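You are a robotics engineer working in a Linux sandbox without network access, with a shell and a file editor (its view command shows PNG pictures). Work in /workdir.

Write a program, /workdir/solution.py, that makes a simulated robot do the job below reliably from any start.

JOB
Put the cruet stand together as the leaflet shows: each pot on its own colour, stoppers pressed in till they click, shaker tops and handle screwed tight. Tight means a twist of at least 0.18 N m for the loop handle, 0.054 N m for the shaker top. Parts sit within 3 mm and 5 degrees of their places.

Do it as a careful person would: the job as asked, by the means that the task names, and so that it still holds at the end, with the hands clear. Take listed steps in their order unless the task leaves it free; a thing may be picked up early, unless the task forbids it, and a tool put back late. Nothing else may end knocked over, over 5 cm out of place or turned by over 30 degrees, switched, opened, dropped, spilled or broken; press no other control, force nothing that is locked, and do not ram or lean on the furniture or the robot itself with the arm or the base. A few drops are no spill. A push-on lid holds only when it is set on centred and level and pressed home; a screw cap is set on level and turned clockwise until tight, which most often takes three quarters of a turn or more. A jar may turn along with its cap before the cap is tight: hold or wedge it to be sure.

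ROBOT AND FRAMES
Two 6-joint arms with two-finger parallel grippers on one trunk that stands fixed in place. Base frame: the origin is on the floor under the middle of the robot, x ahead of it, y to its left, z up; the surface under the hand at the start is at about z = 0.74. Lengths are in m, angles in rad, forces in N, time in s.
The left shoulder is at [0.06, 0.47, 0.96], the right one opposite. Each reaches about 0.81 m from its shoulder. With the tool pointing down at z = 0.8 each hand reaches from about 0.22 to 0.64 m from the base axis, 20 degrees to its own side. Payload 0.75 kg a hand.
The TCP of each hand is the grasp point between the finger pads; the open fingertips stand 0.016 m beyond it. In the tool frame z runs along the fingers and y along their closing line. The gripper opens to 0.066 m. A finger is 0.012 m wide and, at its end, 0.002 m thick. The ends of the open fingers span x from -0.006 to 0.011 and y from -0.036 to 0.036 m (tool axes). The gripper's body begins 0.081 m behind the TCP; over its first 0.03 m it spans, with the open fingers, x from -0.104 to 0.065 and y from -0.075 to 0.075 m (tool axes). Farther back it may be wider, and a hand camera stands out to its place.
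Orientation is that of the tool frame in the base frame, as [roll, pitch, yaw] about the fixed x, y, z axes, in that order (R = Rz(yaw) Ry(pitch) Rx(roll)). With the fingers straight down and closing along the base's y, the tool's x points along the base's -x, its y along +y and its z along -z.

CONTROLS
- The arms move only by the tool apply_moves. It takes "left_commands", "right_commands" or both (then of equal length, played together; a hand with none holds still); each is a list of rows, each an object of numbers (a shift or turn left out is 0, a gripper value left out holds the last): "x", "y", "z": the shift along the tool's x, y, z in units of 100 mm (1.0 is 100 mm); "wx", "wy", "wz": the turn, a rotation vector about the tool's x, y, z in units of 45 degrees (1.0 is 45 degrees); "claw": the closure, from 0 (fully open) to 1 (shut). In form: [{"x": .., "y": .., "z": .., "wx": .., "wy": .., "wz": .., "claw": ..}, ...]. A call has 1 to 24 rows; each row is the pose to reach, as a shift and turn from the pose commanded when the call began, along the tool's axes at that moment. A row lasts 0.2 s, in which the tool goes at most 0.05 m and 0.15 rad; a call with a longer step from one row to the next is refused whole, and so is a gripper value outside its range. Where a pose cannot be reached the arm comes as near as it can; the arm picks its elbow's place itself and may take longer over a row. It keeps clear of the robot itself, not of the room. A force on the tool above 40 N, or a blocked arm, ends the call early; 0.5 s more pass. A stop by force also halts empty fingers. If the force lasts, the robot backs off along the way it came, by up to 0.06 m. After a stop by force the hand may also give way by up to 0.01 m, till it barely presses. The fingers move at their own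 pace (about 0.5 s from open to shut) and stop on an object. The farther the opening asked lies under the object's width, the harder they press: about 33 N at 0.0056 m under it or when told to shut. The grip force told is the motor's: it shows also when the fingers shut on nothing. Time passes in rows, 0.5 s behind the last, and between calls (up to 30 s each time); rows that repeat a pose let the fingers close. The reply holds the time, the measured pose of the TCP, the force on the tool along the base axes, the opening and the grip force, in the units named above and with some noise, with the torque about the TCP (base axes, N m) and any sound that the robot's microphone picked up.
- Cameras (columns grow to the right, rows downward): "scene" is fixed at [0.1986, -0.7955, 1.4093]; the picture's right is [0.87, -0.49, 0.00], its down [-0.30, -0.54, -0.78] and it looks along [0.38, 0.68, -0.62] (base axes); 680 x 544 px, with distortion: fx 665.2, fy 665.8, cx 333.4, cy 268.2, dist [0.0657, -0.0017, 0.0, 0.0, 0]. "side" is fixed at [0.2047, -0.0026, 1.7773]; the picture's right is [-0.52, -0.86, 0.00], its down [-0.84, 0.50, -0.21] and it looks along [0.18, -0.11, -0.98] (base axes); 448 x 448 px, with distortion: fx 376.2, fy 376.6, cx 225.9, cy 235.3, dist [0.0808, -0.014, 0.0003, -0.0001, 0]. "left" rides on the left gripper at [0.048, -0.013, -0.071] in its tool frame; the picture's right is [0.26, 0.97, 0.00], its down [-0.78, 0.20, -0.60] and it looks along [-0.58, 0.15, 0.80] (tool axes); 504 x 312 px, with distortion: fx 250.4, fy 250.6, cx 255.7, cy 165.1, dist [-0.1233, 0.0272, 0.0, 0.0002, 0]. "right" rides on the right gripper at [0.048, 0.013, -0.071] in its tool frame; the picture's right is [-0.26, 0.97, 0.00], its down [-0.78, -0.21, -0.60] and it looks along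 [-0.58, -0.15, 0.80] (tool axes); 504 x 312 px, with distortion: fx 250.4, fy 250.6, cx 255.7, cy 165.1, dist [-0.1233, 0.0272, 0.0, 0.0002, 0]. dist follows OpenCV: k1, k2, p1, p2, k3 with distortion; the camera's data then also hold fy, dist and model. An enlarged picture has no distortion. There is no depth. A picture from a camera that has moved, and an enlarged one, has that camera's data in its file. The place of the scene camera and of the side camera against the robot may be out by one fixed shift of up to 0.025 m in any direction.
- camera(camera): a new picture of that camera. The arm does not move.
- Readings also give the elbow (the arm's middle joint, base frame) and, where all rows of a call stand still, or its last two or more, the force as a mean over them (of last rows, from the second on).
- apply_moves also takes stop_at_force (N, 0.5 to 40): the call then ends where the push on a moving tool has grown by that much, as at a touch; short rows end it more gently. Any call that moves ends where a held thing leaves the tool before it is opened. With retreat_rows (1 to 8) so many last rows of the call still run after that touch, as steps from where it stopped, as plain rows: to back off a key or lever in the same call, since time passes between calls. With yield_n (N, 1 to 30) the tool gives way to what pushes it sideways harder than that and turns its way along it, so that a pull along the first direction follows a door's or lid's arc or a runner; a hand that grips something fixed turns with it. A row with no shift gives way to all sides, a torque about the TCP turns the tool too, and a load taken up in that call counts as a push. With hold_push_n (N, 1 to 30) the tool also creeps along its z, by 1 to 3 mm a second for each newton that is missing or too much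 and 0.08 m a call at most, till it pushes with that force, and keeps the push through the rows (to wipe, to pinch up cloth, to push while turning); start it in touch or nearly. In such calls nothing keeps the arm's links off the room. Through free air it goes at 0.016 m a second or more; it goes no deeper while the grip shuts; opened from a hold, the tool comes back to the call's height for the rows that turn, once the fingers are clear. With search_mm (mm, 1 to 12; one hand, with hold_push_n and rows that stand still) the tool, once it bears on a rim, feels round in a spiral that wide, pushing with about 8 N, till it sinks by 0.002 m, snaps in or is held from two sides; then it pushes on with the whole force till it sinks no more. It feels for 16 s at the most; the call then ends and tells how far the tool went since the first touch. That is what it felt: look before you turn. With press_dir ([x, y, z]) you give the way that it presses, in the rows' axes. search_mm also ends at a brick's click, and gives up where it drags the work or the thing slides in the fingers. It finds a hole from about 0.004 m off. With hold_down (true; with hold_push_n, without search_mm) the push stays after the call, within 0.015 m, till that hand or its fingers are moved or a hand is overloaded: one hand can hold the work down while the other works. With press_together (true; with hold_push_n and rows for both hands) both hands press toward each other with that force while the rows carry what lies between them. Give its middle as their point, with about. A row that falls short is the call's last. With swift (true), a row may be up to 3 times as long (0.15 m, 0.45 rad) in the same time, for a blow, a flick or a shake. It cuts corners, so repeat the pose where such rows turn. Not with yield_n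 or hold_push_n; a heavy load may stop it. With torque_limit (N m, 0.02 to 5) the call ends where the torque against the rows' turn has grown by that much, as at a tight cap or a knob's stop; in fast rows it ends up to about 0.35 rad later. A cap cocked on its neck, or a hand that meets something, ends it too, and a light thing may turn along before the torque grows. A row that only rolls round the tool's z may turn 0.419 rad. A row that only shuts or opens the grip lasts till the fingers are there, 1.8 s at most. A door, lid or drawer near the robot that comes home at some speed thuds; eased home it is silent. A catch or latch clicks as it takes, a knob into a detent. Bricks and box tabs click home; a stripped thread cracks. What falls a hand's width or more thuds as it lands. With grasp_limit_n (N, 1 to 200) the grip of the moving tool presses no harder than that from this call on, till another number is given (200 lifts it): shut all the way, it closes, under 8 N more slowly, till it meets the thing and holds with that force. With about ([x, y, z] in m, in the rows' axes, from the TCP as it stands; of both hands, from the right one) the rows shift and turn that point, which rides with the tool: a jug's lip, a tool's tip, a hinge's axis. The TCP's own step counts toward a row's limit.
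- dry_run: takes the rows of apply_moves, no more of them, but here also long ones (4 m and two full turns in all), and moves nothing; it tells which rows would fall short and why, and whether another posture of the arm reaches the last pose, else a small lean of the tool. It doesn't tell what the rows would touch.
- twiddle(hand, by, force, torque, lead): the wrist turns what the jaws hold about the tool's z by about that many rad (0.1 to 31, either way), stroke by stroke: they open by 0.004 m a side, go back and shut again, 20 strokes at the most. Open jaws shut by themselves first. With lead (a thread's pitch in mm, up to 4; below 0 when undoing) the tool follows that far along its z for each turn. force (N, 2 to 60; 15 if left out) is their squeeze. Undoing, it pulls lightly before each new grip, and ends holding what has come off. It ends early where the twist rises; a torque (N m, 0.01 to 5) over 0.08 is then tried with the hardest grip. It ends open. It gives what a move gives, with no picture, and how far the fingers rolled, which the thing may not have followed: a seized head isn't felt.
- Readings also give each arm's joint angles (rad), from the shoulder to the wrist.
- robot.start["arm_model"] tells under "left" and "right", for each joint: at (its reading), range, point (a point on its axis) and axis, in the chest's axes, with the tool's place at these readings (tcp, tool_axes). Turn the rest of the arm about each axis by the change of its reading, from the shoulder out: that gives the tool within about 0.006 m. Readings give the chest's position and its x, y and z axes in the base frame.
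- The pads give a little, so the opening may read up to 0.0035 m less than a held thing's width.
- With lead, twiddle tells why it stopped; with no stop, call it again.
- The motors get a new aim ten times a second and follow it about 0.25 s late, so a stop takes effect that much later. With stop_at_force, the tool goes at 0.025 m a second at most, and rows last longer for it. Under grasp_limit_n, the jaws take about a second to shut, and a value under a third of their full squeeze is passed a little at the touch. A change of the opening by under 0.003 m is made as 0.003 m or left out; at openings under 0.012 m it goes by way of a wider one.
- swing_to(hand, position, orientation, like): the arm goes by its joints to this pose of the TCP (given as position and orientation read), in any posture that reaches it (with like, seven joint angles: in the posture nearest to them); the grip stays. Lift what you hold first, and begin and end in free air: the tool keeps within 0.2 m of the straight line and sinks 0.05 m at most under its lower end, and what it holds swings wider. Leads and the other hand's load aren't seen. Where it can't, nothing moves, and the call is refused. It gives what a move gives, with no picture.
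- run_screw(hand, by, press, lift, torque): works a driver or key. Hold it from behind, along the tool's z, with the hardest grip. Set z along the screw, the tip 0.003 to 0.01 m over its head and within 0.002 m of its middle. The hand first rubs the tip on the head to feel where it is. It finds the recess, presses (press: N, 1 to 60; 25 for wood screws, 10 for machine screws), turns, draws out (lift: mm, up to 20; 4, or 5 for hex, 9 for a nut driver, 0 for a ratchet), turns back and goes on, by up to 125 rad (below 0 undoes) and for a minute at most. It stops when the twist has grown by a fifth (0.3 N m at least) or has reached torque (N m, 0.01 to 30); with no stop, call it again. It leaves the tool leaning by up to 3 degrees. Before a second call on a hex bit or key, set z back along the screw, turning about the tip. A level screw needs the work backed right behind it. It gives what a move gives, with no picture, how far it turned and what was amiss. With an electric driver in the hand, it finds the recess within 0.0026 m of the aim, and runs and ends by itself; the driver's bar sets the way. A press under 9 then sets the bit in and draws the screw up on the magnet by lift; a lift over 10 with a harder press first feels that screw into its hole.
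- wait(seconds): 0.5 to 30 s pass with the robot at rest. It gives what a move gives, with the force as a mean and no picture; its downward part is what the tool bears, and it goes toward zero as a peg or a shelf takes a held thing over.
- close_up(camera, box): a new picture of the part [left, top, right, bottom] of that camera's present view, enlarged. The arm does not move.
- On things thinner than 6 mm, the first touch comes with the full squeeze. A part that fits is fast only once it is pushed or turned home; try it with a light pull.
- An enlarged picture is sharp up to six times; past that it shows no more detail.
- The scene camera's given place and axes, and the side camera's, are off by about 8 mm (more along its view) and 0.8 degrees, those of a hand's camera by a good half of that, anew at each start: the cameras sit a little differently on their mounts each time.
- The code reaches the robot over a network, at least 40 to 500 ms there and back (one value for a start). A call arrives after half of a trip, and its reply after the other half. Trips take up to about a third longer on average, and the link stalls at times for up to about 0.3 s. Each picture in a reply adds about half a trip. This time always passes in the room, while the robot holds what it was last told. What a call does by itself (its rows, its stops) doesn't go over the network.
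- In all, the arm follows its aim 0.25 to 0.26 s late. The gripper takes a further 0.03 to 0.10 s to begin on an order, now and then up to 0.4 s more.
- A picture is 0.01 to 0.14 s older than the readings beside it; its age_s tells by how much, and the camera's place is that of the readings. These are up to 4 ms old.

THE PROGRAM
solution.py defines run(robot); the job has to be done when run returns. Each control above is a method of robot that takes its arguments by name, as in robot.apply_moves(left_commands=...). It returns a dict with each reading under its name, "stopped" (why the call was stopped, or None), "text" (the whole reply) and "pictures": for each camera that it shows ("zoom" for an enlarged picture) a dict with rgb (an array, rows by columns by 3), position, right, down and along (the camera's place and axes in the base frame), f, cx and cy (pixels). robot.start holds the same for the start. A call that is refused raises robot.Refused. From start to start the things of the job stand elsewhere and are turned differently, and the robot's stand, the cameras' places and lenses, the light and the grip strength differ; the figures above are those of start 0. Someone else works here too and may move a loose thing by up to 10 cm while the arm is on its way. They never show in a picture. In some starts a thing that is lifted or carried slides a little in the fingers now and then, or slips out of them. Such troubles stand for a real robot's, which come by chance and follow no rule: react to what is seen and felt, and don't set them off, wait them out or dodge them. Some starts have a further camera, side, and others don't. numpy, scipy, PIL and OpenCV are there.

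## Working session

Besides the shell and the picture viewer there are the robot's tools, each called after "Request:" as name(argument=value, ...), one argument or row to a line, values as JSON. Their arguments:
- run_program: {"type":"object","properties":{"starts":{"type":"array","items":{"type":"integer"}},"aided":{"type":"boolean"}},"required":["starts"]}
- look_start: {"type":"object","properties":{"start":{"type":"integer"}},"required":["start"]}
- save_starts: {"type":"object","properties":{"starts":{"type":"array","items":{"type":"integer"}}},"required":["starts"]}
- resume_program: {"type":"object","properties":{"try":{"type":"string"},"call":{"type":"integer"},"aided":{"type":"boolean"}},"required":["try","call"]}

Start 0 reads:
clock: 0.0
left_position: [0.3514, 0.0356, 1.0136]
left_orientation: [3.122, -0.012, 3.138]
left_force: [-0.4, 0.6, 0.1]
left_torque: [-0.03, -0.04, 0.01]
left_finger_gap: 0.0659
left_finger_force: 0.0
left_joint angles: [0.981, 0.67, 0.0, 0.717, 0.0, 1.778, 0.976]
left_elbow: [0.1901, 0.277, 1.1579]
right_position: [0.3798, -0.3651, 1.0849]
right_orientation: [-3.135, -0.017, 3.142]
right_force: [-0.8, 0.5, -1.1]
right_torque: [-0.02, 0.03, 0.0]
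right_finger_gap: 0.0659
right_finger_force: 0.1
right_joint angles: [0.318, -0.061, 0.0, 1.56, 0.0, 1.662, 0.316]
right_elbow: [0.0989, -0.4571, 1.2629]
chest position: [0.0002, -0.0, 0.9602]
chest axes: [[1.0, 0.0, 0.0], [0.0, 1.0, 0.0], [0.0, 0.0, 1.0]]
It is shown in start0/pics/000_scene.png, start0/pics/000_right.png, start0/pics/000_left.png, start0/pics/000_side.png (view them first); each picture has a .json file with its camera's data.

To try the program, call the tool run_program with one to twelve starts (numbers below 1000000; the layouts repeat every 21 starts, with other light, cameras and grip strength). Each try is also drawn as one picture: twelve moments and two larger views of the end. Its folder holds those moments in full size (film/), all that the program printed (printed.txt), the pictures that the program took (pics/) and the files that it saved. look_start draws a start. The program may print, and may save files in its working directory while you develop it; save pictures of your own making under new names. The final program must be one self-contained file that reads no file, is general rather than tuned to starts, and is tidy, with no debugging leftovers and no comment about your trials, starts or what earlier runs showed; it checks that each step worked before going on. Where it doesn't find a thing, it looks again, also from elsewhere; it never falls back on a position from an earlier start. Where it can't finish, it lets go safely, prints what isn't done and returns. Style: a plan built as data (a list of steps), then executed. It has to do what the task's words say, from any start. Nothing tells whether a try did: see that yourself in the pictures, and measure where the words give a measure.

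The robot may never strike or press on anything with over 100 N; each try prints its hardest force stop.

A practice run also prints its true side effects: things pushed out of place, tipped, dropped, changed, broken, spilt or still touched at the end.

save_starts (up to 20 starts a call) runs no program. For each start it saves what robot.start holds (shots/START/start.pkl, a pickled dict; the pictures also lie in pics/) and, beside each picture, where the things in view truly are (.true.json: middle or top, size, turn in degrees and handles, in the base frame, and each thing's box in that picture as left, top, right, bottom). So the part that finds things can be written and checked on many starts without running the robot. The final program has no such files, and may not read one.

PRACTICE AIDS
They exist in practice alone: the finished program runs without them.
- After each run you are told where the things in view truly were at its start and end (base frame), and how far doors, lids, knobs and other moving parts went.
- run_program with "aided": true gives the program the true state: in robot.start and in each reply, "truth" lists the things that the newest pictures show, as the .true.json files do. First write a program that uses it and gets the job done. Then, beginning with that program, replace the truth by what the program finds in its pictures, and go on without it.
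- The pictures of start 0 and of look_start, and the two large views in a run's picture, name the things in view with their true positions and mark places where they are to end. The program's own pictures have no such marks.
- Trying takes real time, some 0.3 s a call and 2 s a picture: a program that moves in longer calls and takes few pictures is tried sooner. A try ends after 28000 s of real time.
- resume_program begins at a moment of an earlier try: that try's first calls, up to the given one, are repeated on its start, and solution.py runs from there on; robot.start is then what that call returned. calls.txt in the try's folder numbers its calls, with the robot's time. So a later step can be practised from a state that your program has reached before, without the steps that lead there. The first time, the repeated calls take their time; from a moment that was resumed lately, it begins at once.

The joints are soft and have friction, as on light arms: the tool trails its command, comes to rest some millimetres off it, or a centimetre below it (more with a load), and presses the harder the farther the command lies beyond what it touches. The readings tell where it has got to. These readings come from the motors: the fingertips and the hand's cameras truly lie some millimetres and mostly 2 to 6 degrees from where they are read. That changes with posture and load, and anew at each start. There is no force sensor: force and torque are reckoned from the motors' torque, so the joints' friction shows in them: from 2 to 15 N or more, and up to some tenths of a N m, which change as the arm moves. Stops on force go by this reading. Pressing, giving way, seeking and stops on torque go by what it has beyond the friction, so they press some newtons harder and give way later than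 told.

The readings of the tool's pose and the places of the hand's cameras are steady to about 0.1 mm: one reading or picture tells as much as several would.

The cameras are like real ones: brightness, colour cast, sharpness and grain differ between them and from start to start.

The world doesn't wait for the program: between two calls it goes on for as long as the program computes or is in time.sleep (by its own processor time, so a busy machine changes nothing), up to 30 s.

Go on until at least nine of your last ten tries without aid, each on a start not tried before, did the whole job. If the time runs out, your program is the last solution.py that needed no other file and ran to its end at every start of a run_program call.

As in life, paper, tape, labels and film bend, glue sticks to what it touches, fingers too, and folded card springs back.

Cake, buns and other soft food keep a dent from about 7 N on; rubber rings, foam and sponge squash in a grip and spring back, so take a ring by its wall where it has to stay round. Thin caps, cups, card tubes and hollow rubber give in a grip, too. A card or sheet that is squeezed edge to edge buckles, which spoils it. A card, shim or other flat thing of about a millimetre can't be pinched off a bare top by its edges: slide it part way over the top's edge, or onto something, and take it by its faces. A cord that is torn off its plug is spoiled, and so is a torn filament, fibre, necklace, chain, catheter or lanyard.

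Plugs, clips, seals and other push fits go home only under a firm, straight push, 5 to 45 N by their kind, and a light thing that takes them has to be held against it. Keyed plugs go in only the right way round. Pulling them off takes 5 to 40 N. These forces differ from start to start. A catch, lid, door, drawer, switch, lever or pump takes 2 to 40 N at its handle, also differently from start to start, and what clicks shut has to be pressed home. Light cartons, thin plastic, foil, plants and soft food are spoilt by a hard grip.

```bash
cd /workdir; ls -laR . | head -60; nproc; free -g; python3 -c "import cv2, numpy, scipy; print(cv2.__version__, numpy.__version__, scipy.__version__)"
```

```text
.:
total 16
drwxr-xr-x  4 agent agent 4096 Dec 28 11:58 .
drwxr-xr-x 22 root  root  4096 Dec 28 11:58 ..
drwxr-xr-x  2 agent agent 4096 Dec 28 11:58 pics
drwxr-xr-x  3 agent agent 4096 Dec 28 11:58 start0

./pics:
total 8
drwxr-xr-x 2 agent agent 4096 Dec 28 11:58 .
drwxr-xr-x 4 agent agent 4096 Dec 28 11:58 ..

./start0:
total 12
drwxr-xr-x 3 agent agent 4096 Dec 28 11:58 .
drwxr-xr-x 4 agent agent 4096 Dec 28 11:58 ..
drwxr-xr-x 2 agent agent 4096 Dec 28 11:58 pics

./start0/pics:
total 1380
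drwxr-xr-x 2 agent agent   4096 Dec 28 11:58 .
drwxr-xr-x 3 agent agent   4096 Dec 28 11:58 ..
-rw-r--r-- 1 agent agent    273 Jan  1  1970 000_left.json
-rw-r--r-- 1 agent agent 222261 Jan  1  1970 000_left.png
-rw-r--r-- 1 agent agent    274 Jan  1  1970 000_right.json
-rw-r--r-- 1 agent agent 230626 Jan  1  1970 000_right.png
-rw-r--r-- 1 agent agent    269 Jan  1  1970 000_scene.json
-rw-r--r-- 1 agent agent 599139 Jan  1  1970 000_scene.png
-rw-r--r-- 1 agent agent    278 Jan  1  1970 000_side.json
-rw-r--r-- 1 agent agent 325639 Jan  1  1970 000_side.png
2
               total        used        free      shared  buff/cache   available
Mem:               3           0           3           0           0           3
Swap:              0           0           0
4.12.0 2.3.5 1.16.1
```

View /workdir/start0/pics/000_scene.png

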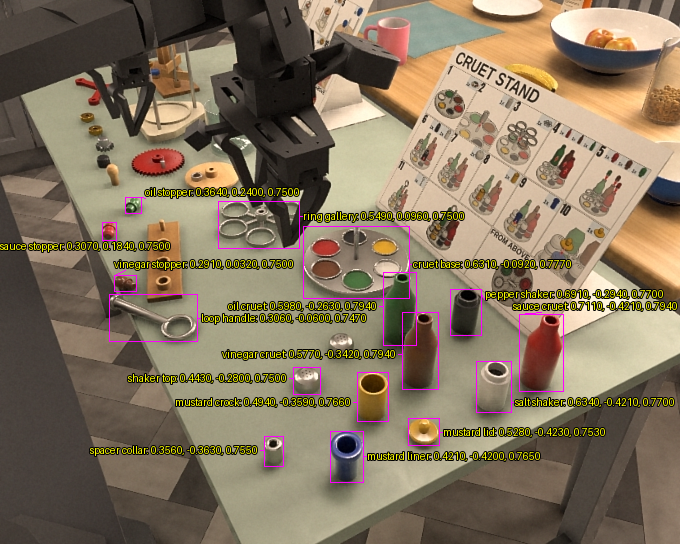

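View /workdir/start0/pics/000_right.png

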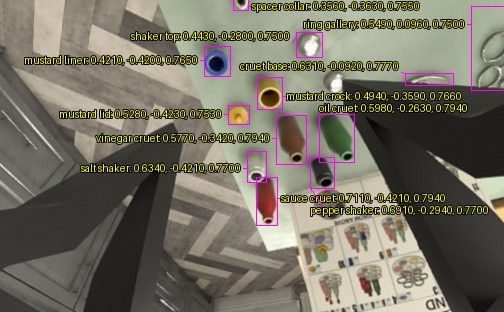

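View /workdir/start0/pics/000_left.png

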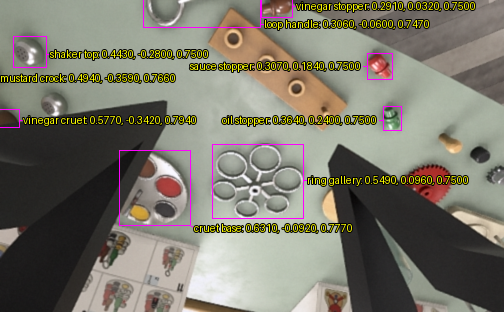

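View /workdir/start0/pics/000_side.png

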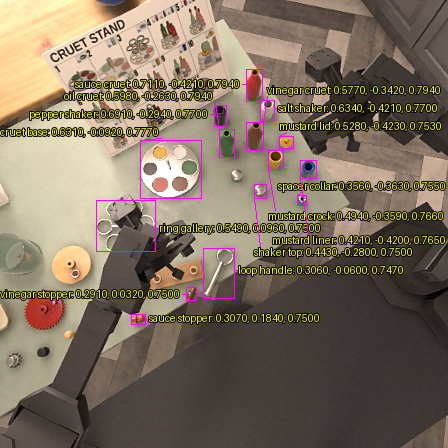

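Request:
save_starts(
  starts=[0,1,2,3,4,5,6,7,8,9,10,11,12,13,14,15,16,17,18,19],
)

```text
shots/0: start.pkl, pics/000_scene.true.json, pics/000_right.true.json, pics/000_left.true.json, pics/000_side.true.json
shots/1: start.pkl, pics/000_scene.true.json, pics/000_right.true.json, pics/000_left.true.json, pics/000_side.true.json
shots/2: start.pkl, pics/000_scene.true.json, pics/000_right.true.json, pics/000_left.true.json, pics/000_side.true.json
shots/3: start.pkl, pics/000_scene.true.json, pics/000_right.true.json, pics/000_left.true.json, pics/000_side.true.json
shots/4: start.pkl, pics/000_scene.true.json, pics/000_right.true.json, pics/000_left.true.json, pics/000_side.true.json
shots/5: start.pkl, pics/000_scene.true.json, pics/000_right.true.json, pics/000_left.true.json, pics/000_side.true.json
shots/6: start.pkl, pics/000_scene.true.json, pics/000_right.true.json, pics/000_left.true.json, pics/000_side.true.json
shots/7: start.pkl, pics/000_scene.true.json, pics/000_right.true.json, pics/000_left.true.json, pics/000_side.true.json
shots/8: start.pkl, pics/000_scene.true.json, pics/000_right.true.json, pics/000_left.true.json, pics/000_side.true.json
shots/9: start.pkl, pics/000_scene.true.json, pics/000_right.true.json, pics/000_left.true.json, pics/000_side.true.json
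shots/10: start.pkl, pics/000_scene.true.json, pics/000_right.true.json, pics/000_left.true.json, pics/000_side.true.json
shots/11: start.pkl, pics/000_scene.true.json, pics/000_right.true.json, pics/000_left.true.json, pics/000_side.true.json
shots/12: start.pkl, pics/000_scene.true.json, pics/000_right.true.json, pics/000_left.true.json, pics/000_side.true.json
shots/13: start.pkl, pics/000_scene.true.json, pics/000_right.true.json, pics/000_left.true.json, pics/000_side.true.json
shots/14: start.pkl, pics/000_scene.true.json, pics/000_right.true.json, pics/000_left.true.json, pics/000_side.true.json
shots/15: start.pkl, pics/000_scene.true.json, pics/000_right.true.json, pics/000_left.true.json, pics/000_side.true.json
shots/16: start.pkl, pics/000_scene.true.json, pics/000_right.true.json, pics/000_left.true.json, pics/000_side.true.json
shots/17: start.pkl, pics/000_scene.true.json, pics/000_right.true.json, pics/000_left.true.json, pics/000_side.true.json
shots/18: start.pkl, pics/000_scene.true.json, pics/000_right.true.json, pics/000_left.true.json, pics/000_side.true.json
shots/19: start.pkl, pics/000_scene.true.json, pics/000_right.true.json, pics/000_left.true.json, pics/000_side.true.json
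```

```bash
cd /workdir; cat start0/pics/*.json; ls -R shots | head -40
```

```text
{"position": [0.3039, 0.0218, 1.0845], "right": [-0.2534, 0.9672, 0.0214], "down": [0.7831, 0.1921, 0.5915], "along": [0.5679, 0.1667, -0.8061], "f": 250.4, "cx": 255.7, "cy": 165.1, "fy": 250.6, "dist": [-0.1233, 0.0272, 0.0, 0.0002, 0], "model": "radial", "age_s": 0.024}{"position": [0.3328, -0.3525, 1.1571], "right": [0.2545, 0.967, -0.0118], "down": [0.7861, -0.1997, 0.5849], "along": [0.5633, -0.1582, -0.811], "f": 250.4, "cx": 255.7, "cy": 165.1, "fy": 250.6, "dist": [-0.1233, 0.0272, 0.0, 0.0002, 0], "model": "radial", "age_s": 0.035}{"position": [0.1986, -0.7955, 1.4093], "right": [0.8721, -0.4894, 0.0], "down": [-0.3036, -0.541, -0.7844], "along": [0.3838, 0.684, -0.6203], "f": 665.2, "cx": 333.4, "cy": 268.2, "fy": 665.8, "dist": [0.0657, -0.0017, 0.0, 0.0, 0], "model": "radial", "age_s": 0.075}{"position": [0.2047, -0.0026, 1.7773], "right": [-0.5157, -0.8568, 0.0], "down": [-0.8383, 0.5046, -0.2064], "along": [0.1768, -0.1064, -0.9785], "f": 376.2, "cx": 225.9, "cy": 235.3, "fy": 376.6, "dist": [0.0808, -0.014, 0.0003, -0.0001, 0], "model": "radial", "age_s": 0.094}shots:
0
1
10
11
12
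13
14
15
16
17
18
19
2
3
4
5
6
7
8
9

shots/0:
pics
start.pkl

shots/0/pics:
000_left.json
000_left.png
000_left.true.json
000_right.json
000_right.png
000_right.true.json
000_scene.json
000_scene.png
000_scene.true.json
000_side.json
000_side.png
000_side.true.json
```

```bash
cd /workdir; cat shots/0/pics/000_scene.true.json; echo; python3 -c "
import pickle
d=pickle.load(open('shots/0/start.pkl','rb'))
for k,v in d.items():
    if k=='pictures':
        for c,p in v.items(): print(c,{a:(b.shape if hasattr(b,'shape') and b.ndim>1 else b) for a,b in p.items()})
    else: print(k,':',v)
"
```

```text
{"time_s": 0.0, "things": [{"name": "cruet base", "centre": [0.631, -0.092, 0.777], "size": [0.171, 0.172, 0.074], "yaw": 91.0, "tilt": 0, "foot_top_z": [0.74, 0.814], "box": [303, 226, 409, 298]}, {"name": "spacer collar", "centre": [0.356, -0.363, 0.755], "size": [0.02, 0.019, 0.03], "yaw": -88.0, "tilt": 0, "foot_top_z": [0.74, 0.77], "box": [264, 436, 283, 466]}, {"name": "ring gallery", "centre": [0.549, 0.096, 0.75], "size": [0.147, 0.159, 0.02], "yaw": 93.0, "tilt": 0, "foot_top_z": [0.74, 0.76], "box": [218, 201, 299, 248]}, {"name": "oil cruet", "centre": [0.598, -0.263, 0.794], "size": [0.042, 0.041, 0.108], "yaw": -116.0, "tilt": 0, "foot_top_z": [0.74, 0.848], "box": [383, 272, 416, 345]}, {"name": "vinegar cruet", "centre": [0.577, -0.342, 0.794], "size": [0.042, 0.041, 0.108], "yaw": -126.0, "tilt": 0, "foot_top_z": [0.74, 0.848], "box": [402, 312, 438, 389]}, {"name": "sauce cruet", "centre": [0.711, -0.421, 0.794], "size": [0.042, 0.041, 0.108], "yaw": -6.0, "tilt": 0, "foot_top_z": [0.74, 0.848], "box": [519, 314, 563, 391]}, {"name": "salt shaker", "centre": [0.634, -0.421, 0.77], "size": [0.036, 0.035, 0.061], "yaw": 70.0, "tilt": 0, "foot_top_z": [0.74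, 0.801], "box": [476, 361, 511, 412]}, {"name": "mustard crock", "centre": [0.494, -0.359, 0.766], "size": [0.036, 0.035, 0.052], "yaw": -59.0, "tilt": 0, "foot_top_z": [0.74, 0.792], "box": [357, 372, 388, 421]}, {"name": "mustard liner", "centre": [0.421, -0.42, 0.765], "size": [0.036, 0.035, 0.051], "yaw": 39.0, "tilt": 0, "foot_top_z": [0.74, 0.791], "box": [330, 431, 363, 482]}, {"name": "mustard lid", "centre": [0.528, -0.423, 0.753], "size": [0.036, 0.035, 0.027], "yaw": -69.0, "tilt": 0, "foot_top_z": [0.74, 0.767], "box": [408, 418, 439, 445]}, {"name": "pepper shaker", "centre": [0.691, -0.294, 0.77], "size": [0.036, 0.035, 0.061], "yaw": 60.0, "tilt": 0, "foot_top_z": [0.74, 0.801], "box": [450, 289, 481, 335]}, {"name": "loop handle", "centre": [0.306, -0.06, 0.747], "size": [0.052, 0.024, 0.143], "yaw": 34.0, "tilt": 92, "foot_top_z": [0.731, 0.762], "box": [109, 294, 197, 341]}, {"name": "oil stopper", "centre": [0.364, 0.24, 0.75], "size": [0.021, 0.021, 0.035], "yaw": 133.0, "tilt": 92, "foot_top_z": [0.737, 0.763], "box": [125, 197, 141, 213]}, {"name": "vinegar stopper", "centre": [0.291, 0.032, 0.75], "size": [0.021, 0.021, 0.035], "yaw": -155.0, "tilt": 92, "foot_top_z": [0.737, 0.763], "box": [114, 275, 136, 291]}, {"name": "sauce stopper", "centre": [0.307, 0.184, 0.75], "size": [0.021, 0.021, 0.035], "yaw": -41.0, "tilt": 92, "foot_top_z": [0.738, 0.762], "box": [102, 222, 116, 240]}, {"name": "shaker top", "centre": [0.443, -0.28, 0.75], "size": [0.036, 0.035, 0.02], "yaw": 12.0, "tilt": 0, "foot_top_z": [0.74, 0.76], "box": [293, 367, 320, 394]}]}
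stopped : None
text : clock: 0.0
left_position: [0.3514, 0.0356, 1.0136]
left_orientation: [3.122, -0.012, 3.138]
left_force: [-0.4, 0.6, 0.1]
left_torque: [-0.03, -0.04, 0.01]
left_finger_gap: 0.0659
left_finger_force: 0.0
left_joint angles: [0.981, 0.67, 0.0, 0.717, 0.0, 1.778, 0.976]
left_elbow: [0.1901, 0.277, 1.1579]
right_position: [0.3798, -0.3651, 1.0849]
right_orientation: [-3.135, -0.017, 3.142]
right_force: [-0.8, 0.5, -1.1]
right_torque: [-0.02, 0.03, 0.0]
right_finger_gap: 0.0659
right_finger_force: 0.1
right_joint angles: [0.318, -0.061, 0.0, 1.56, 0.0, 1.662, 0.316]
right_elbow: [0.0989, -0.4571, 1.2629]
chest position: [0.0002, -0.0, 0.9602]
chest axes: [[1.0, 0.0, 0.0], [0.0, 1.0, 0.0], [0.0, 0.0, 1.0]]
clock : 0.0
left_position : [0.3514, 0.0356, 1.0136]
left_orientation : [3.122, -0.012, 3.138]
left_force : [-0.4, 0.6, 0.1]
left_torque : [-0.03, -0.04, 0.01]
left_finger_gap : 0.0659
left_finger_force : 0.0
left_joint angles : [0.981, 0.67, 0.0, 0.717, 0.0, 1.778, 0.976]
left_elbow : [0.1901, 0.277, 1.1579]
right_position : [0.3798, -0.3651, 1.0849]
right_orientation : [-3.135, -0.017, 3.142]
right_force : [-0.8, 0.5, -1.1]
right_torque : [-0.02, 0.03, 0.0]
right_finger_gap : 0.0659
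right_finger_force : 0.1
right_joint angles : [0.318, -0.061, 0.0, 1.56, 0.0, 1.662, 0.316]
right_elbow : [0.0989, -0.4571, 1.2629]
chest position : [0.0002, -0.0, 0.9602]
chest axes : [[1.0, 0.0, 0.0], [0.0, 1.0, 0.0], [0.0, 0.0, 1.0]]
scene {'position': array([ 0.1986, -0.7955,  1.4093]), 'right': array([ 0.8721, -0.4894,  0.    ]), 'down': array([-0.3036, -0.541 , -0.7844]), 'along': array([ 0.3838,  0.684 , -0.6203]), 'f': 665.2, 'cx': 333.4, 'cy': 268.2, 'fy': 665.8, 'dist': array([ 0.0657, -0.0017,  0.    ,  0.    ,  0.    ]), 'model': 'radial', 'age_s': 0.075, 'rgb': (544, 680, 3)}
right {'position': array([ 0.3328, -0.3525,  1.1571]), 'right': array([ 0.2545,  0.967 , -0.0118]), 'down': array([ 0.7861, -0.1997,  0.5849]), 'along': array([ 0.5633, -0.1582, -0.811 ]), 'f': 250.4, 'cx': 255.7, 'cy': 165.1, 'fy': 250.6, 'dist': array([-0.1233,  0.0272,  0.    ,  0.0002,  0.    ]), 'model': 'radial', 'age_s': 0.035, 'rgb': (312, 504, 3)}
left {'position': array([0.3039, 0.0218, 1.0845]), 'right': array([-0.2534,  0.9672,  0.0214]), 'down': array([0.7831, 0.1921, 0.5915]), 'along': array([ 0.5679,  0.1667, -0.8061]), 'f': 250.4, 'cx': 255.7, 'cy': 165.1, 'fy': 250.6, 'dist': array([-0.1233,  0.0272,  0.    ,  0.0002,  0.    ]), 'model': 'radial', 'age_s': 0.024, 'rgb': (312, 504, 3)}
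side {'position': array([ 0.2047, -0.0026,  1.7773]), 'right': array([-0.5157, -0.8568,  0.    ]), 'down': array([-0.8383,  0.5046, -0.2064]), 'along': array([ 0.1768, -0.1064, -0.9785]), 'f': 376.2, 'cx': 225.9, 'cy': 235.3, 'fy': 376.6, 'dist': array([ 0.0808, -0.014 ,  0.0003, -0.0001,  0.    ]), 'model': 'radial', 'age_s': 0.094, 'rgb': (448, 448, 3)}
arm_model : {'left': {'at': [0.98018, 0.66968, 0.0, 0.71663, -0.00017, 1.77919, 0.97546], 'range': [[-3.05433, 3.05433], [-1.81514, 1.22173], [0.0, 0.0], [0.03491, 3.10669], [-3.05433, 3.05433], [-1.8326, 2.19911], [-3.05433, 3.05433]], 'point': [[0.06, 0.47, -0.0481], [0.06, 0.47, 0.0], [0.06, 0.47, 0.0], [0.1897, 0.2766, 0.1983], [0.2992, 0.1132, 0.235], [0.3539, 0.0316, 0.2533], [0.3525, 0.0337, 0.1486]], 'axis': [[0.0, 0.0, -1.0], [0.8306, 0.5568, 0.0], [0.0, 0.0, 0.0], [0.8306, 0.5568, 0.0], [-0.5474, 0.8165, -0.1835], [0.8306, 0.5568, 0.0002], [0.0131, -0.0199, 0.9997]], 'slides': [False, False, False, False, False, False, False], 'tcp': [0.3513, 0.0356, 0.0536], 'tool_axes': [[-0.9999, 0.0038, 0.0124], [0.004, 0.9998, 0.0198], [-0.0123, 0.0199, -0.9997]]}, 'right': {'at': [0.31765, -0.06109, 0.0, 1.56015, -0.0007, 1.66208, 0.31625], 'range': [[-3.05433, 3.05433], [-1.81514, 1.22173], [0.0, 0.0], [0.03491, 3.10669], [-3.05433, 3.05433], [-1.8326, 2.19911], [-3.05433, 3.05433]], 'point': [[0.06, -0.47, -0.048], [0.06, -0.47, 0.0], [0.06, -0.47, 0.0], [0.0991, -0.4572, 0.3031], [0.2886, -0.3949, 0.3174], [0.3833, -0.3637, 0.3246], [0.3814, -0.3644, 0.2199]], 'axis': [[0.0, 0.0, 1.0], [-0.3123, 0.95, 0.0], [0.0, 0.0, 0.0], [-0.3123, 0.95, 0.0], [0.9475, 0.3115, 0.0718], [-0.3122, 0.95, -0.0007], [-0.0183, -0.0068, -0.9998]], 'slides': [False, False, False, False, False, False, False], 'tcp': [0.3798, -0.3651, 0.1249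], 'tool_axes': [[-0.9998, -0.0004, 0.0175], [-0.0005, 1.0, -0.0067], [-0.0175, -0.0068, -0.9998]]}}
```

Request:
save_starts(
  starts=[20,21,22,23,24,25,26,27,28,29,30,31,32,33,34,35,36,37,38,39],
)

```text
shots/20: start.pkl, pics/000_scene.true.json, pics/000_right.true.json, pics/000_left.true.json, pics/000_side.true.json
shots/21: start.pkl, pics/000_scene.true.json, pics/000_right.true.json, pics/000_left.true.json, pics/000_side.true.json
shots/22: start.pkl, pics/000_scene.true.json, pics/000_right.true.json, pics/000_left.true.json, pics/000_side.true.json
shots/23: start.pkl, pics/000_scene.true.json, pics/000_right.true.json, pics/000_left.true.json, pics/000_side.true.json
shots/24: start.pkl, pics/000_scene.true.json, pics/000_right.true.json, pics/000_left.true.json, pics/000_side.true.json
shots/25: start.pkl, pics/000_scene.true.json, pics/000_right.true.json, pics/000_left.true.json, pics/000_side.true.json
shots/26: start.pkl, pics/000_scene.true.json, pics/000_right.true.json, pics/000_left.true.json, pics/000_side.true.json
shots/27: start.pkl, pics/000_scene.true.json, pics/000_right.true.json, pics/000_left.true.json, pics/000_side.true.json
shots/28: start.pkl, pics/000_scene.true.json, pics/000_right.true.json, pics/000_left.true.json, pics/000_side.true.json
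shots/29: start.pkl, pics/000_scene.true.json, pics/000_right.true.json, pics/000_left.true.json, pics/000_side.true.json
shots/30: start.pkl, pics/000_scene.true.json, pics/000_right.true.json, pics/000_left.true.json, pics/000_side.true.json
shots/31: start.pkl, pics/000_scene.true.json, pics/000_right.true.json, pics/000_left.true.json, pics/000_side.true.json
shots/32: start.pkl, pics/000_scene.true.json, pics/000_right.true.json, pics/000_left.true.json, pics/000_side.true.json
shots/33: start.pkl, pics/000_scene.true.json, pics/000_right.true.json, pics/000_left.true.json, pics/000_side.true.json
shots/34: start.pkl, pics/000_scene.true.json, pics/000_right.true.json, pics/000_left.true.json, pics/000_side.true.json
shots/35: start.pkl, pics/000_scene.true.json, pics/000_right.true.json, pics/000_left.true.json, pics/000_side.true.json
shots/36: start.pkl, pics/000_scene.true.json, pics/000_right.true.json, pics/000_left.true.json, pics/000_side.true.json
shots/37: start.pkl, pics/000_scene.true.json, pics/000_right.true.json, pics/000_left.true.json, pics/000_side.true.json
shots/38: start.pkl, pics/000_scene.true.json, pics/000_right.true.json, pics/000_left.true.json, pics/000_side.true.json
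shots/39: start.pkl, pics/000_scene.true.json, pics/000_right.true.json, pics/000_left.true.json, pics/000_side.true.json
```

```bash
cd /workdir; mkdir -p tmp; python3 -c "
import cv2,numpy as np
for k in range(4):
    ims=[cv2.imread(f'shots/{i}/pics/000_scene.png') for i in range(k*6,k*6+6)]
    print([im.shape for im in ims])
    ims=[cv2.resize(im,(680,544)) for im in ims]
    for j,im in enumerate(ims): cv2.putText(im,str(k*6+j),(10,30),0,1,(0,255,255),2)
    cv2.imwrite(f'tmp/sc{k}.png',np.vstack([np.hstack(ims[:3]),np.hstack(ims[3:])]))
"
python3 -c "
import pickle
for i in range(40):
    d=pickle.load(open(f'/workdir/shots/{i}/start.pkl','rb'))
    p=d['pictures']
    print(i,list(p),p['scene']['position'],p['scene']['along'],p['scene']['f'],d['left_position'],d['right_position'],d['chest position'], p['left']['f'])
"
```

```text
[(544, 680, 3), (544, 680, 3), (544, 680, 3), (544, 680, 3), (544, 680, 3), (544, 680, 3)]
[(544, 680, 3), (544, 680, 3), (544, 680, 3), (544, 680, 3), (544, 680, 3), (544, 680, 3)]
[(544, 680, 3), (544, 680, 3), (544, 680, 3), (544, 680, 3), (544, 680, 3), (544, 680, 3)]
[(544, 680, 3), (544, 680, 3), (544, 680, 3), (544, 680, 3), (544, 680, 3), (544, 680, 3)]
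0 ['scene', 'right', 'left', 'side'] [ 0.1986 -0.7955  1.4093] [ 0.3838  0.684  -0.6203] 665.2 [0.3514, 0.0356, 1.0136] [0.3798, -0.3651, 1.0849] [0.0002, -0.0, 0.9602] 250.4
1 ['scene', 'right', 'left', 'side'] [0.3676 0.638  1.3774] [ 0.1247 -0.7809 -0.612 ] 599.5 [0.3504, 0.04, 0.9595] [0.3408, -0.2423, 1.0813] [-0.0001, 0.0, 0.96] 250.4
2 ['scene', 'right', 'left', 'side'] [ 0.142  -0.7817  1.3615] [ 0.3949  0.7352 -0.551 ] 728.6 [0.2867, 0.0394, 1.0536] [0.3431, -0.2377, 1.0112] [0.0001, -0.0, 0.96] 250.4
3 ['scene', 'right', 'left', 'side'] [ 0.1643 -0.6127  1.4417] [ 0.2562  0.7016 -0.6649] 673.3 [0.3346, 0.1139, 1.0347] [0.2726, -0.0955, 1.063] [-0.0001, 0.0001, 0.96] 250.4
4 ['scene', 'right', 'left', 'side'] [ 0.2509 -0.6179  1.4245] [ 0.3052  0.6433 -0.7022] 639.8 [0.343, 0.0819, 0.9863] [0.352, -0.2253, 1.0694] [-0.0, 0.0, 0.96] 250.4
5 ['scene', 'right', 'left', 'side'] [ 0.3337 -0.5759  1.5   ] [ 0.1008  0.6195 -0.7785] 639.3 [0.3183, 0.154, 1.0147] [0.2693, -0.1042, 1.0735] [-0.0002, -0.0001, 0.96] 250.4
6 ['scene', 'right', 'left', 'side'] [0.2531 0.6473 1.461 ] [ 0.2969 -0.6461 -0.7031] 570.1 [0.3305, 0.1266, 1.0169] [0.3273, -0.1313, 1.0015] [-0.0, 0.0002, 0.96] 250.4
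7 ['scene', 'right', 'left', 'side'] [0.8447 0.4725 1.4761] [-0.3913 -0.5805 -0.7141] 599.4 [0.346, 0.0722, 1.0323] [0.4446, -0.3377, 1.0457] [0.0001, 0.0001, 0.9599] 250.4
8 ['scene', 'right', 'left', 'side'] [0.3144 0.7167 1.4416] [ 0.1371 -0.754  -0.6424] 589.0 [0.3329, 0.1201, 1.0469] [0.264, -0.1185, 1.0775] [0.0002, -0.0001, 0.9601] 250.4
9 ['scene', 'right', 'left', 'side'] [0.3593 0.7197 1.4209] [ 0.1303 -0.6833 -0.7185] 587.0 [0.3151, 0.1621, 1.0398] [0.3381, -0.0985, 1.0294] [-0.0001, -0.0, 0.9601] 250.4
10 ['scene', 'right', 'left', 'side'] [1.0213 0.2628 1.5394] [-0.609  -0.3419 -0.7157] 588.8 [0.3495, 0.0491, 1.0067] [0.4569, -0.3362, 1.007] [0.0, -0.0001, 0.9598] 250.4
11 ['scene', 'right', 'left', 'side'] [0.3047 0.8486 1.5179] [ 0.1551 -0.6517 -0.7424] 565.4 [0.3648, 0.3183, 1.0776] [0.3507, -0.0133, 0.9599] [0.0, 0.0001, 0.9601] 250.4
12 ['scene', 'right', 'left', 'side'] [0.8988 0.2072 1.6577] [-0.4765 -0.286  -0.8314] 506.5 [0.3494, 0.0469, 0.9599] [0.4208, -0.3965, 1.0869] [-0.0, -0.0001, 0.96] 250.4
13 ['scene', 'right', 'left', 'side'] [0.8072 0.5027 1.5371] [-0.4441 -0.4533 -0.7729] 525.6 [0.3119, 0.1679, 1.0411] [0.2752, -0.088, 1.0584] [-0.0, 0.0001, 0.9602] 250.4
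14 ['scene', 'right', 'left', 'side'] [0.5502 0.469  1.6507] [-0.1693 -0.5176 -0.8387] 551.2 [0.2858, 0.0453, 1.042] [0.4608, -0.3519, 1.0237] [0.0001, 0.0001, 0.9601] 250.4
15 ['scene', 'right', 'left', 'side'] [ 0.038  -0.8978  1.6919] [ 0.3143  0.6472 -0.6945] 728.6 [0.2877, 0.0209, 1.0333] [0.4168, -0.3348, 1.0509] [0.0001, -0.0001, 0.96] 250.4
16 ['scene', 'right', 'left', 'side'] [0.038  1.0202 1.6078] [ 0.2768 -0.7204 -0.6359] 728.6 [0.3201, 0.1502, 1.0043] [0.2746, -0.0883, 1.0516] [0.0001, 0.0, 0.96] 250.4
17 ['scene', 'right', 'left', 'side'] [ 0.136  -0.6715  1.4131] [ 0.3726  0.6813 -0.6301] 595.6 [0.3426, 0.0849, 1.0208] [0.3555, -0.2195, 1.0687] [0.0001, -0.0, 0.96] 250.4
18 ['scene', 'right', 'left', 'side'] [0.823  0.3045 1.5566] [-0.4376 -0.3397 -0.8325] 580.7 [0.3407, 0.0922, 1.0078] [0.324, -0.1408, 1.0412] [0.0001, -0.0002, 0.9601] 250.4
19 ['scene', 'right', 'left', 'side'] [ 0.8653 -0.1966  1.5924] [-0.499   0.2345 -0.8343] 543.2 [0.3324, 0.1195, 0.9922] [0.3048, -0.1791, 1.0763] [-0.0001, -0.0002, 0.96] 250.4
20 ['scene', 'right', 'left', 'side'] [ 0.2284 -0.6587  1.3315] [ 0.2449  0.7989 -0.5494] 672.6 [0.3202, 0.1506, 1.0298] [0.3315, -0.121, 1.0204] [-0.0, -0.0, 0.9599] 250.4
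21 ['scene', 'right', 'left', 'side'] [0.9922 0.282  1.5024] [-0.5755 -0.3881 -0.7199] 534.6 [0.3516, 0.0311, 1.0079] [0.4223, -0.3351, 0.9927] [-0.0001, 0.0, 0.9599] 250.4
22 ['scene', 'right', 'left', 'side'] [0.2341 0.6037 1.3749] [ 0.3074 -0.7331 -0.6066] 618.1 [0.3511, 0.0351, 1.0045] [0.3671, -0.284, 1.0541] [0.0002, -0.0002, 0.9599] 250.4
23 ['scene', 'right', 'left', 'side'] [ 0.2051 -0.7302  1.4658] [ 0.32    0.665  -0.6748] 728.6 [0.3497, 0.0487, 0.9961] [0.3465, -0.2334, 1.0604] [0.0001, -0.0001, 0.9599] 250.4
24 ['scene', 'right', 'left', 'side'] [ 0.7282 -0.3187  1.6274] [-0.3975  0.35   -0.8482] 519.2 [0.3689, 0.1957, 1.0053] [0.3194, -0.151, 1.0651] [-0.0, -0.0002, 0.9599] 250.4
25 ['scene', 'right', 'left', 'side'] [0.2153 0.5979 1.3859] [ 0.3397 -0.6733 -0.6568] 554.2 [0.3315, 0.1217, 1.0114] [0.4564, -0.325, 1.0004] [-0.0001, 0.0001, 0.96] 250.4
26 ['scene', 'right', 'left', 'side'] [0.2591 0.7265 1.329 ] [ 0.2206 -0.7933 -0.5674] 665.0 [0.3241, 0.1415, 1.0217] [0.3708, -0.1907, 0.9984] [-0.0001, -0.0, 0.96] 250.4
27 ['scene', 'right', 'left', 'side'] [0.327  0.5711 1.5495] [ 0.0946 -0.6006 -0.7939] 543.5 [0.271, 0.1035, 1.0766] [0.3378, -0.0992, 0.995] [-0.0001, 0.0001, 0.9601] 250.4
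28 ['scene', 'right', 'left', 'side'] [ 0.1405 -1.0383  1.5004] [ 0.3103  0.7894 -0.5298] 728.6 [0.2845, 0.0524, 1.0402] [0.3398, -0.2444, 1.0404] [-0.0001, -0.0001, 0.9601] 250.4
29 ['scene', 'right', 'left', 'side'] [0.1217 0.7026 1.3796] [ 0.3958 -0.7059 -0.5874] 673.3 [0.2713, 0.102, 1.0731] [0.2611, -0.1258, 1.0888] [-0.0001, -0.0001, 0.9601] 250.4
30 ['scene', 'right', 'left', 'side'] [ 0.8071 -0.6372  1.7501] [-0.2735  0.5808 -0.7667] 728.6 [0.3757, 0.1837, 1.0038] [0.3292, -0.1272, 1.0332] [0.0001, 0.0001, 0.96] 250.4
31 ['scene', 'right', 'left', 'side'] [0.9638 0.3911 1.5138] [-0.5556 -0.4674 -0.6877] 599.4 [0.3378, 0.1044, 1.0328] [0.3875, -0.318, 0.9907] [0.0002, -0.0, 0.9598] 250.4
32 ['scene', 'right', 'left', 'side'] [0.1699 0.8603 1.4607] [ 0.2934 -0.6701 -0.6819] 579.0 [0.3415, 0.2415, 1.0529] [0.3479, -0.0497, 0.9605] [-0.0001, -0.0001, 0.96] 250.4
33 ['scene', 'right', 'left', 'side'] [ 0.8412 -0.5722  1.5367] [-0.4339  0.4751 -0.7655] 502.4 [0.3517, 0.0196, 0.9599] [0.3834, -0.2917, 1.0592] [-0.0001, 0.0, 0.9601] 250.4
34 ['scene', 'right', 'left', 'side'] [0.2997 0.655  1.5298] [ 0.1169 -0.6413 -0.7583] 561.5 [0.306, 0.1788, 1.0714] [0.3911, -0.1434, 0.9607] [0.0001, -0.0001, 0.9599] 250.4
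35 ['scene', 'right', 'left', 'side'] [0.9512 0.4134 1.4595] [-0.5171 -0.5058 -0.6905] 536.9 [0.3444, 0.0784, 0.9827] [0.4225, -0.3691, 1.0521] [-0.0002, -0.0001, 0.96] 250.4
36 ['scene', 'right', 'left', 'side'] [ 0.6751 -0.5619  1.5372] [-0.3438  0.4811 -0.8064] 536.3 [0.2858, 0.0421, 1.041] [0.3649, -0.3184, 1.0764] [0.0001, -0.0001, 0.9599] 250.4
37 ['scene', 'right', 'left', 'side'] [ 0.2992 -0.5472  1.423 ] [ 0.1509  0.7285 -0.6683] 674.3 [0.3604, 0.2117, 1.0345] [0.2803, -0.0677, 1.0831] [0.0001, 0.0001, 0.9601] 250.4
38 ['scene', 'right', 'left', 'side'] [0.927  0.3367 1.57  ] [-0.496  -0.3503 -0.7945] 565.7 [0.3282, 0.132, 1.0535] [0.4493, -0.2864, 0.99] [-0.0001, -0.0001, 0.9599] 250.4
39 ['scene', 'right', 'left', 'side'] [0.8273 0.2426 1.5799] [-0.465  -0.2763 -0.8411] 527.3 [0.325, 0.1384, 1.0023] [0.36, -0.2121, 1.0115] [0.0, 0.0, 0.9599] 250.4
```

View /workdir/tmp/sc0.png

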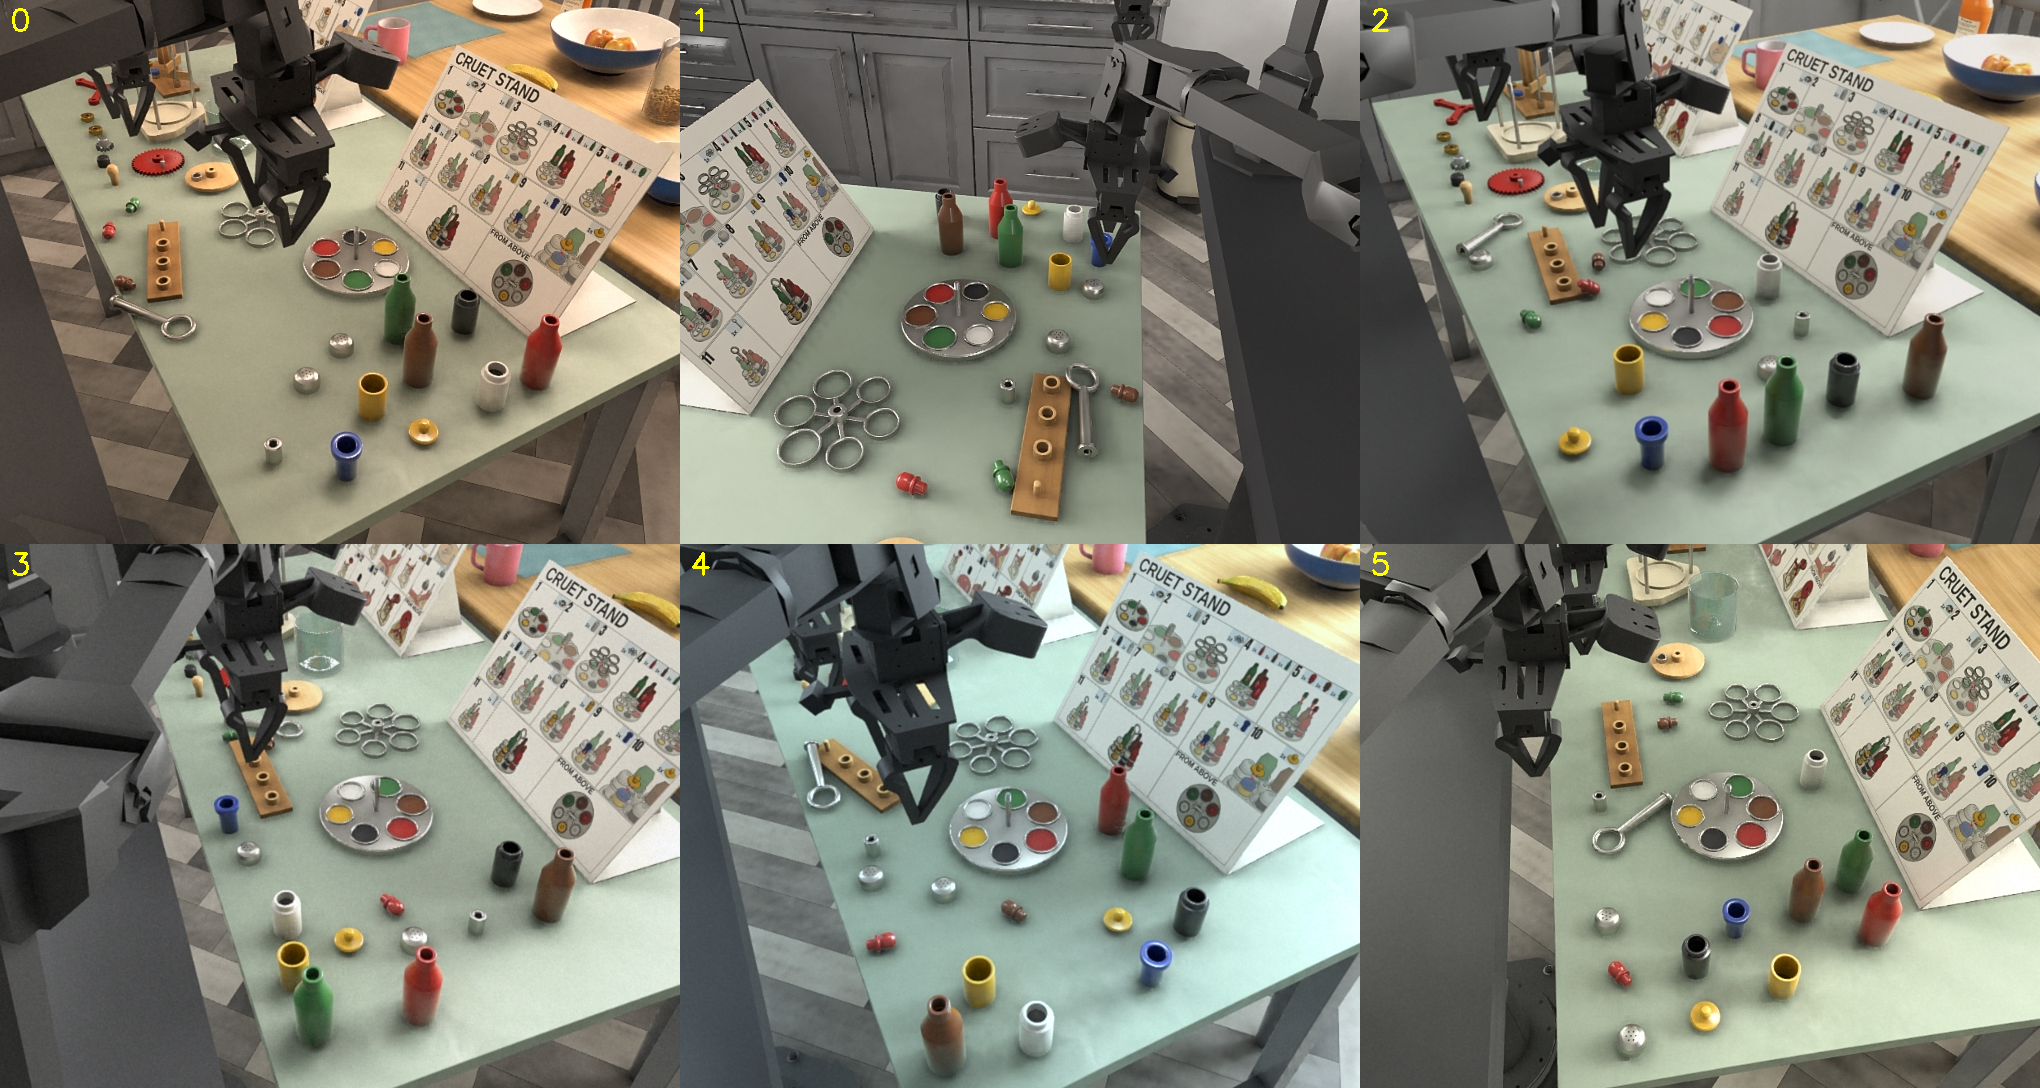

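View /workdir/tmp/sc1.png

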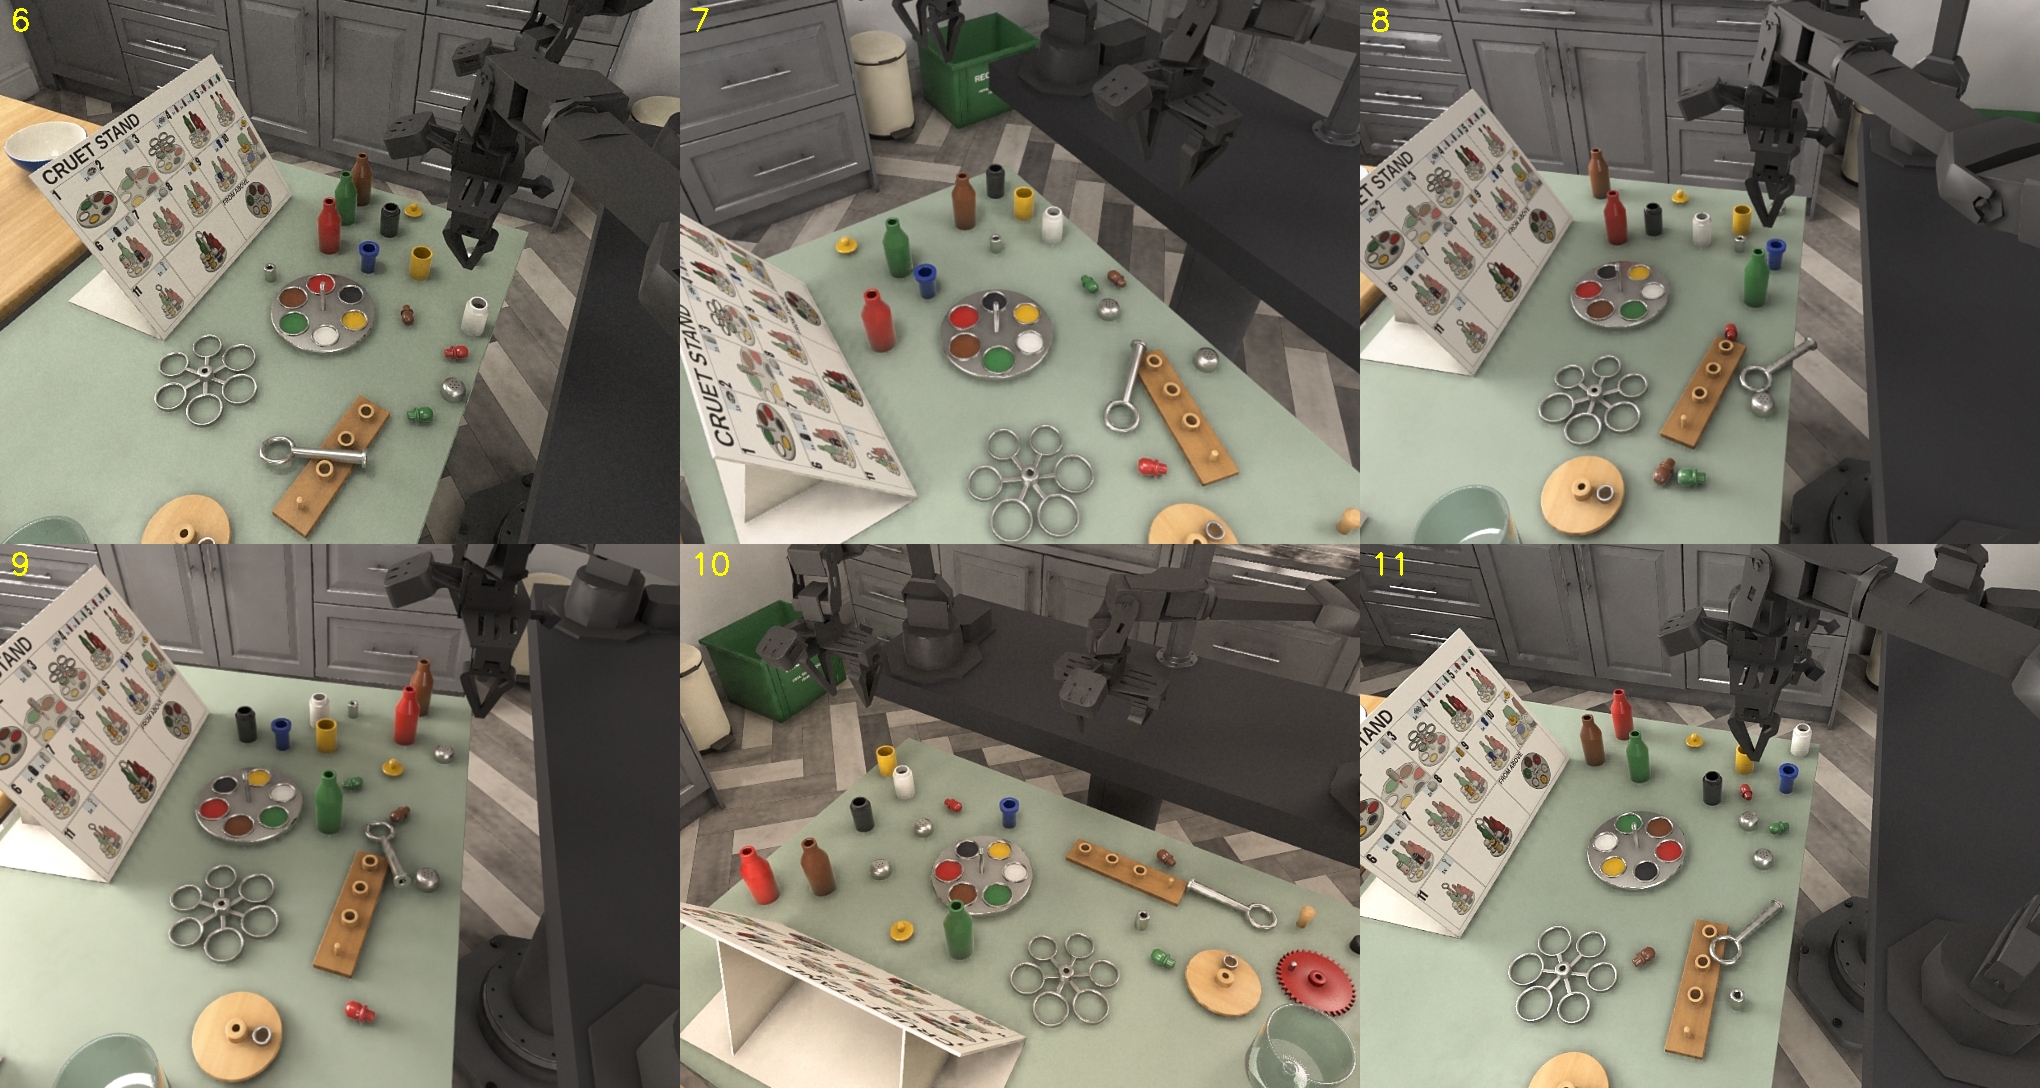

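```bash
cd /workdir; cat > solution.py <<'EOF'
import numpy as np, cv2, time
def run(robot):
    def sv(name, r):
        p=r['pictures']; 
        for k,v in p.items():
            cv2.imwrite(f'{name}_{k}.png', v['rgb'][:,:,::-1]); print(name,k,v['rgb'].shape,{a:b for a,b in v.items() if a!='rgb'})
        print(r['text'])
    sv('a',robot.close_up(camera='scene', box=[380,40,680,340]))
    sv('b',robot.close_up(camera='scene', box=[420,50,550,170]))
    sv('c',robot.close_up(camera='scene', box=[520,110,660,230]))
    sv('d',robot.close_up(camera='scene', box=[380,120,510,260]))
    sv('e',robot.close_up(camera='scene', box=[470,180,620,330]))
    sv('f',robot.close_up(camera='scene', box=[100,200,220,350]))
    sv('g',robot.close_up(camera='scene', box=[300,210,420,310]))
    sv('h',robot.close_up(camera='scene', box=[205,190,310,260]))
    sv('i',robot.close_up(camera='scene', box=[250,330,450,490]))
    sv('j',robot.close_up(camera='right', box=[190,20,380,230]))
    sv('k',robot.camera(camera='left'))
    sv('l',robot.apply_moves(left_commands=[{'z':-0.1}]))
    print(robot.start.keys())
    print(robot.start.get('truth'))
    print([a for a in dir(robot)])
EOF
```

```text
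(no output)
```

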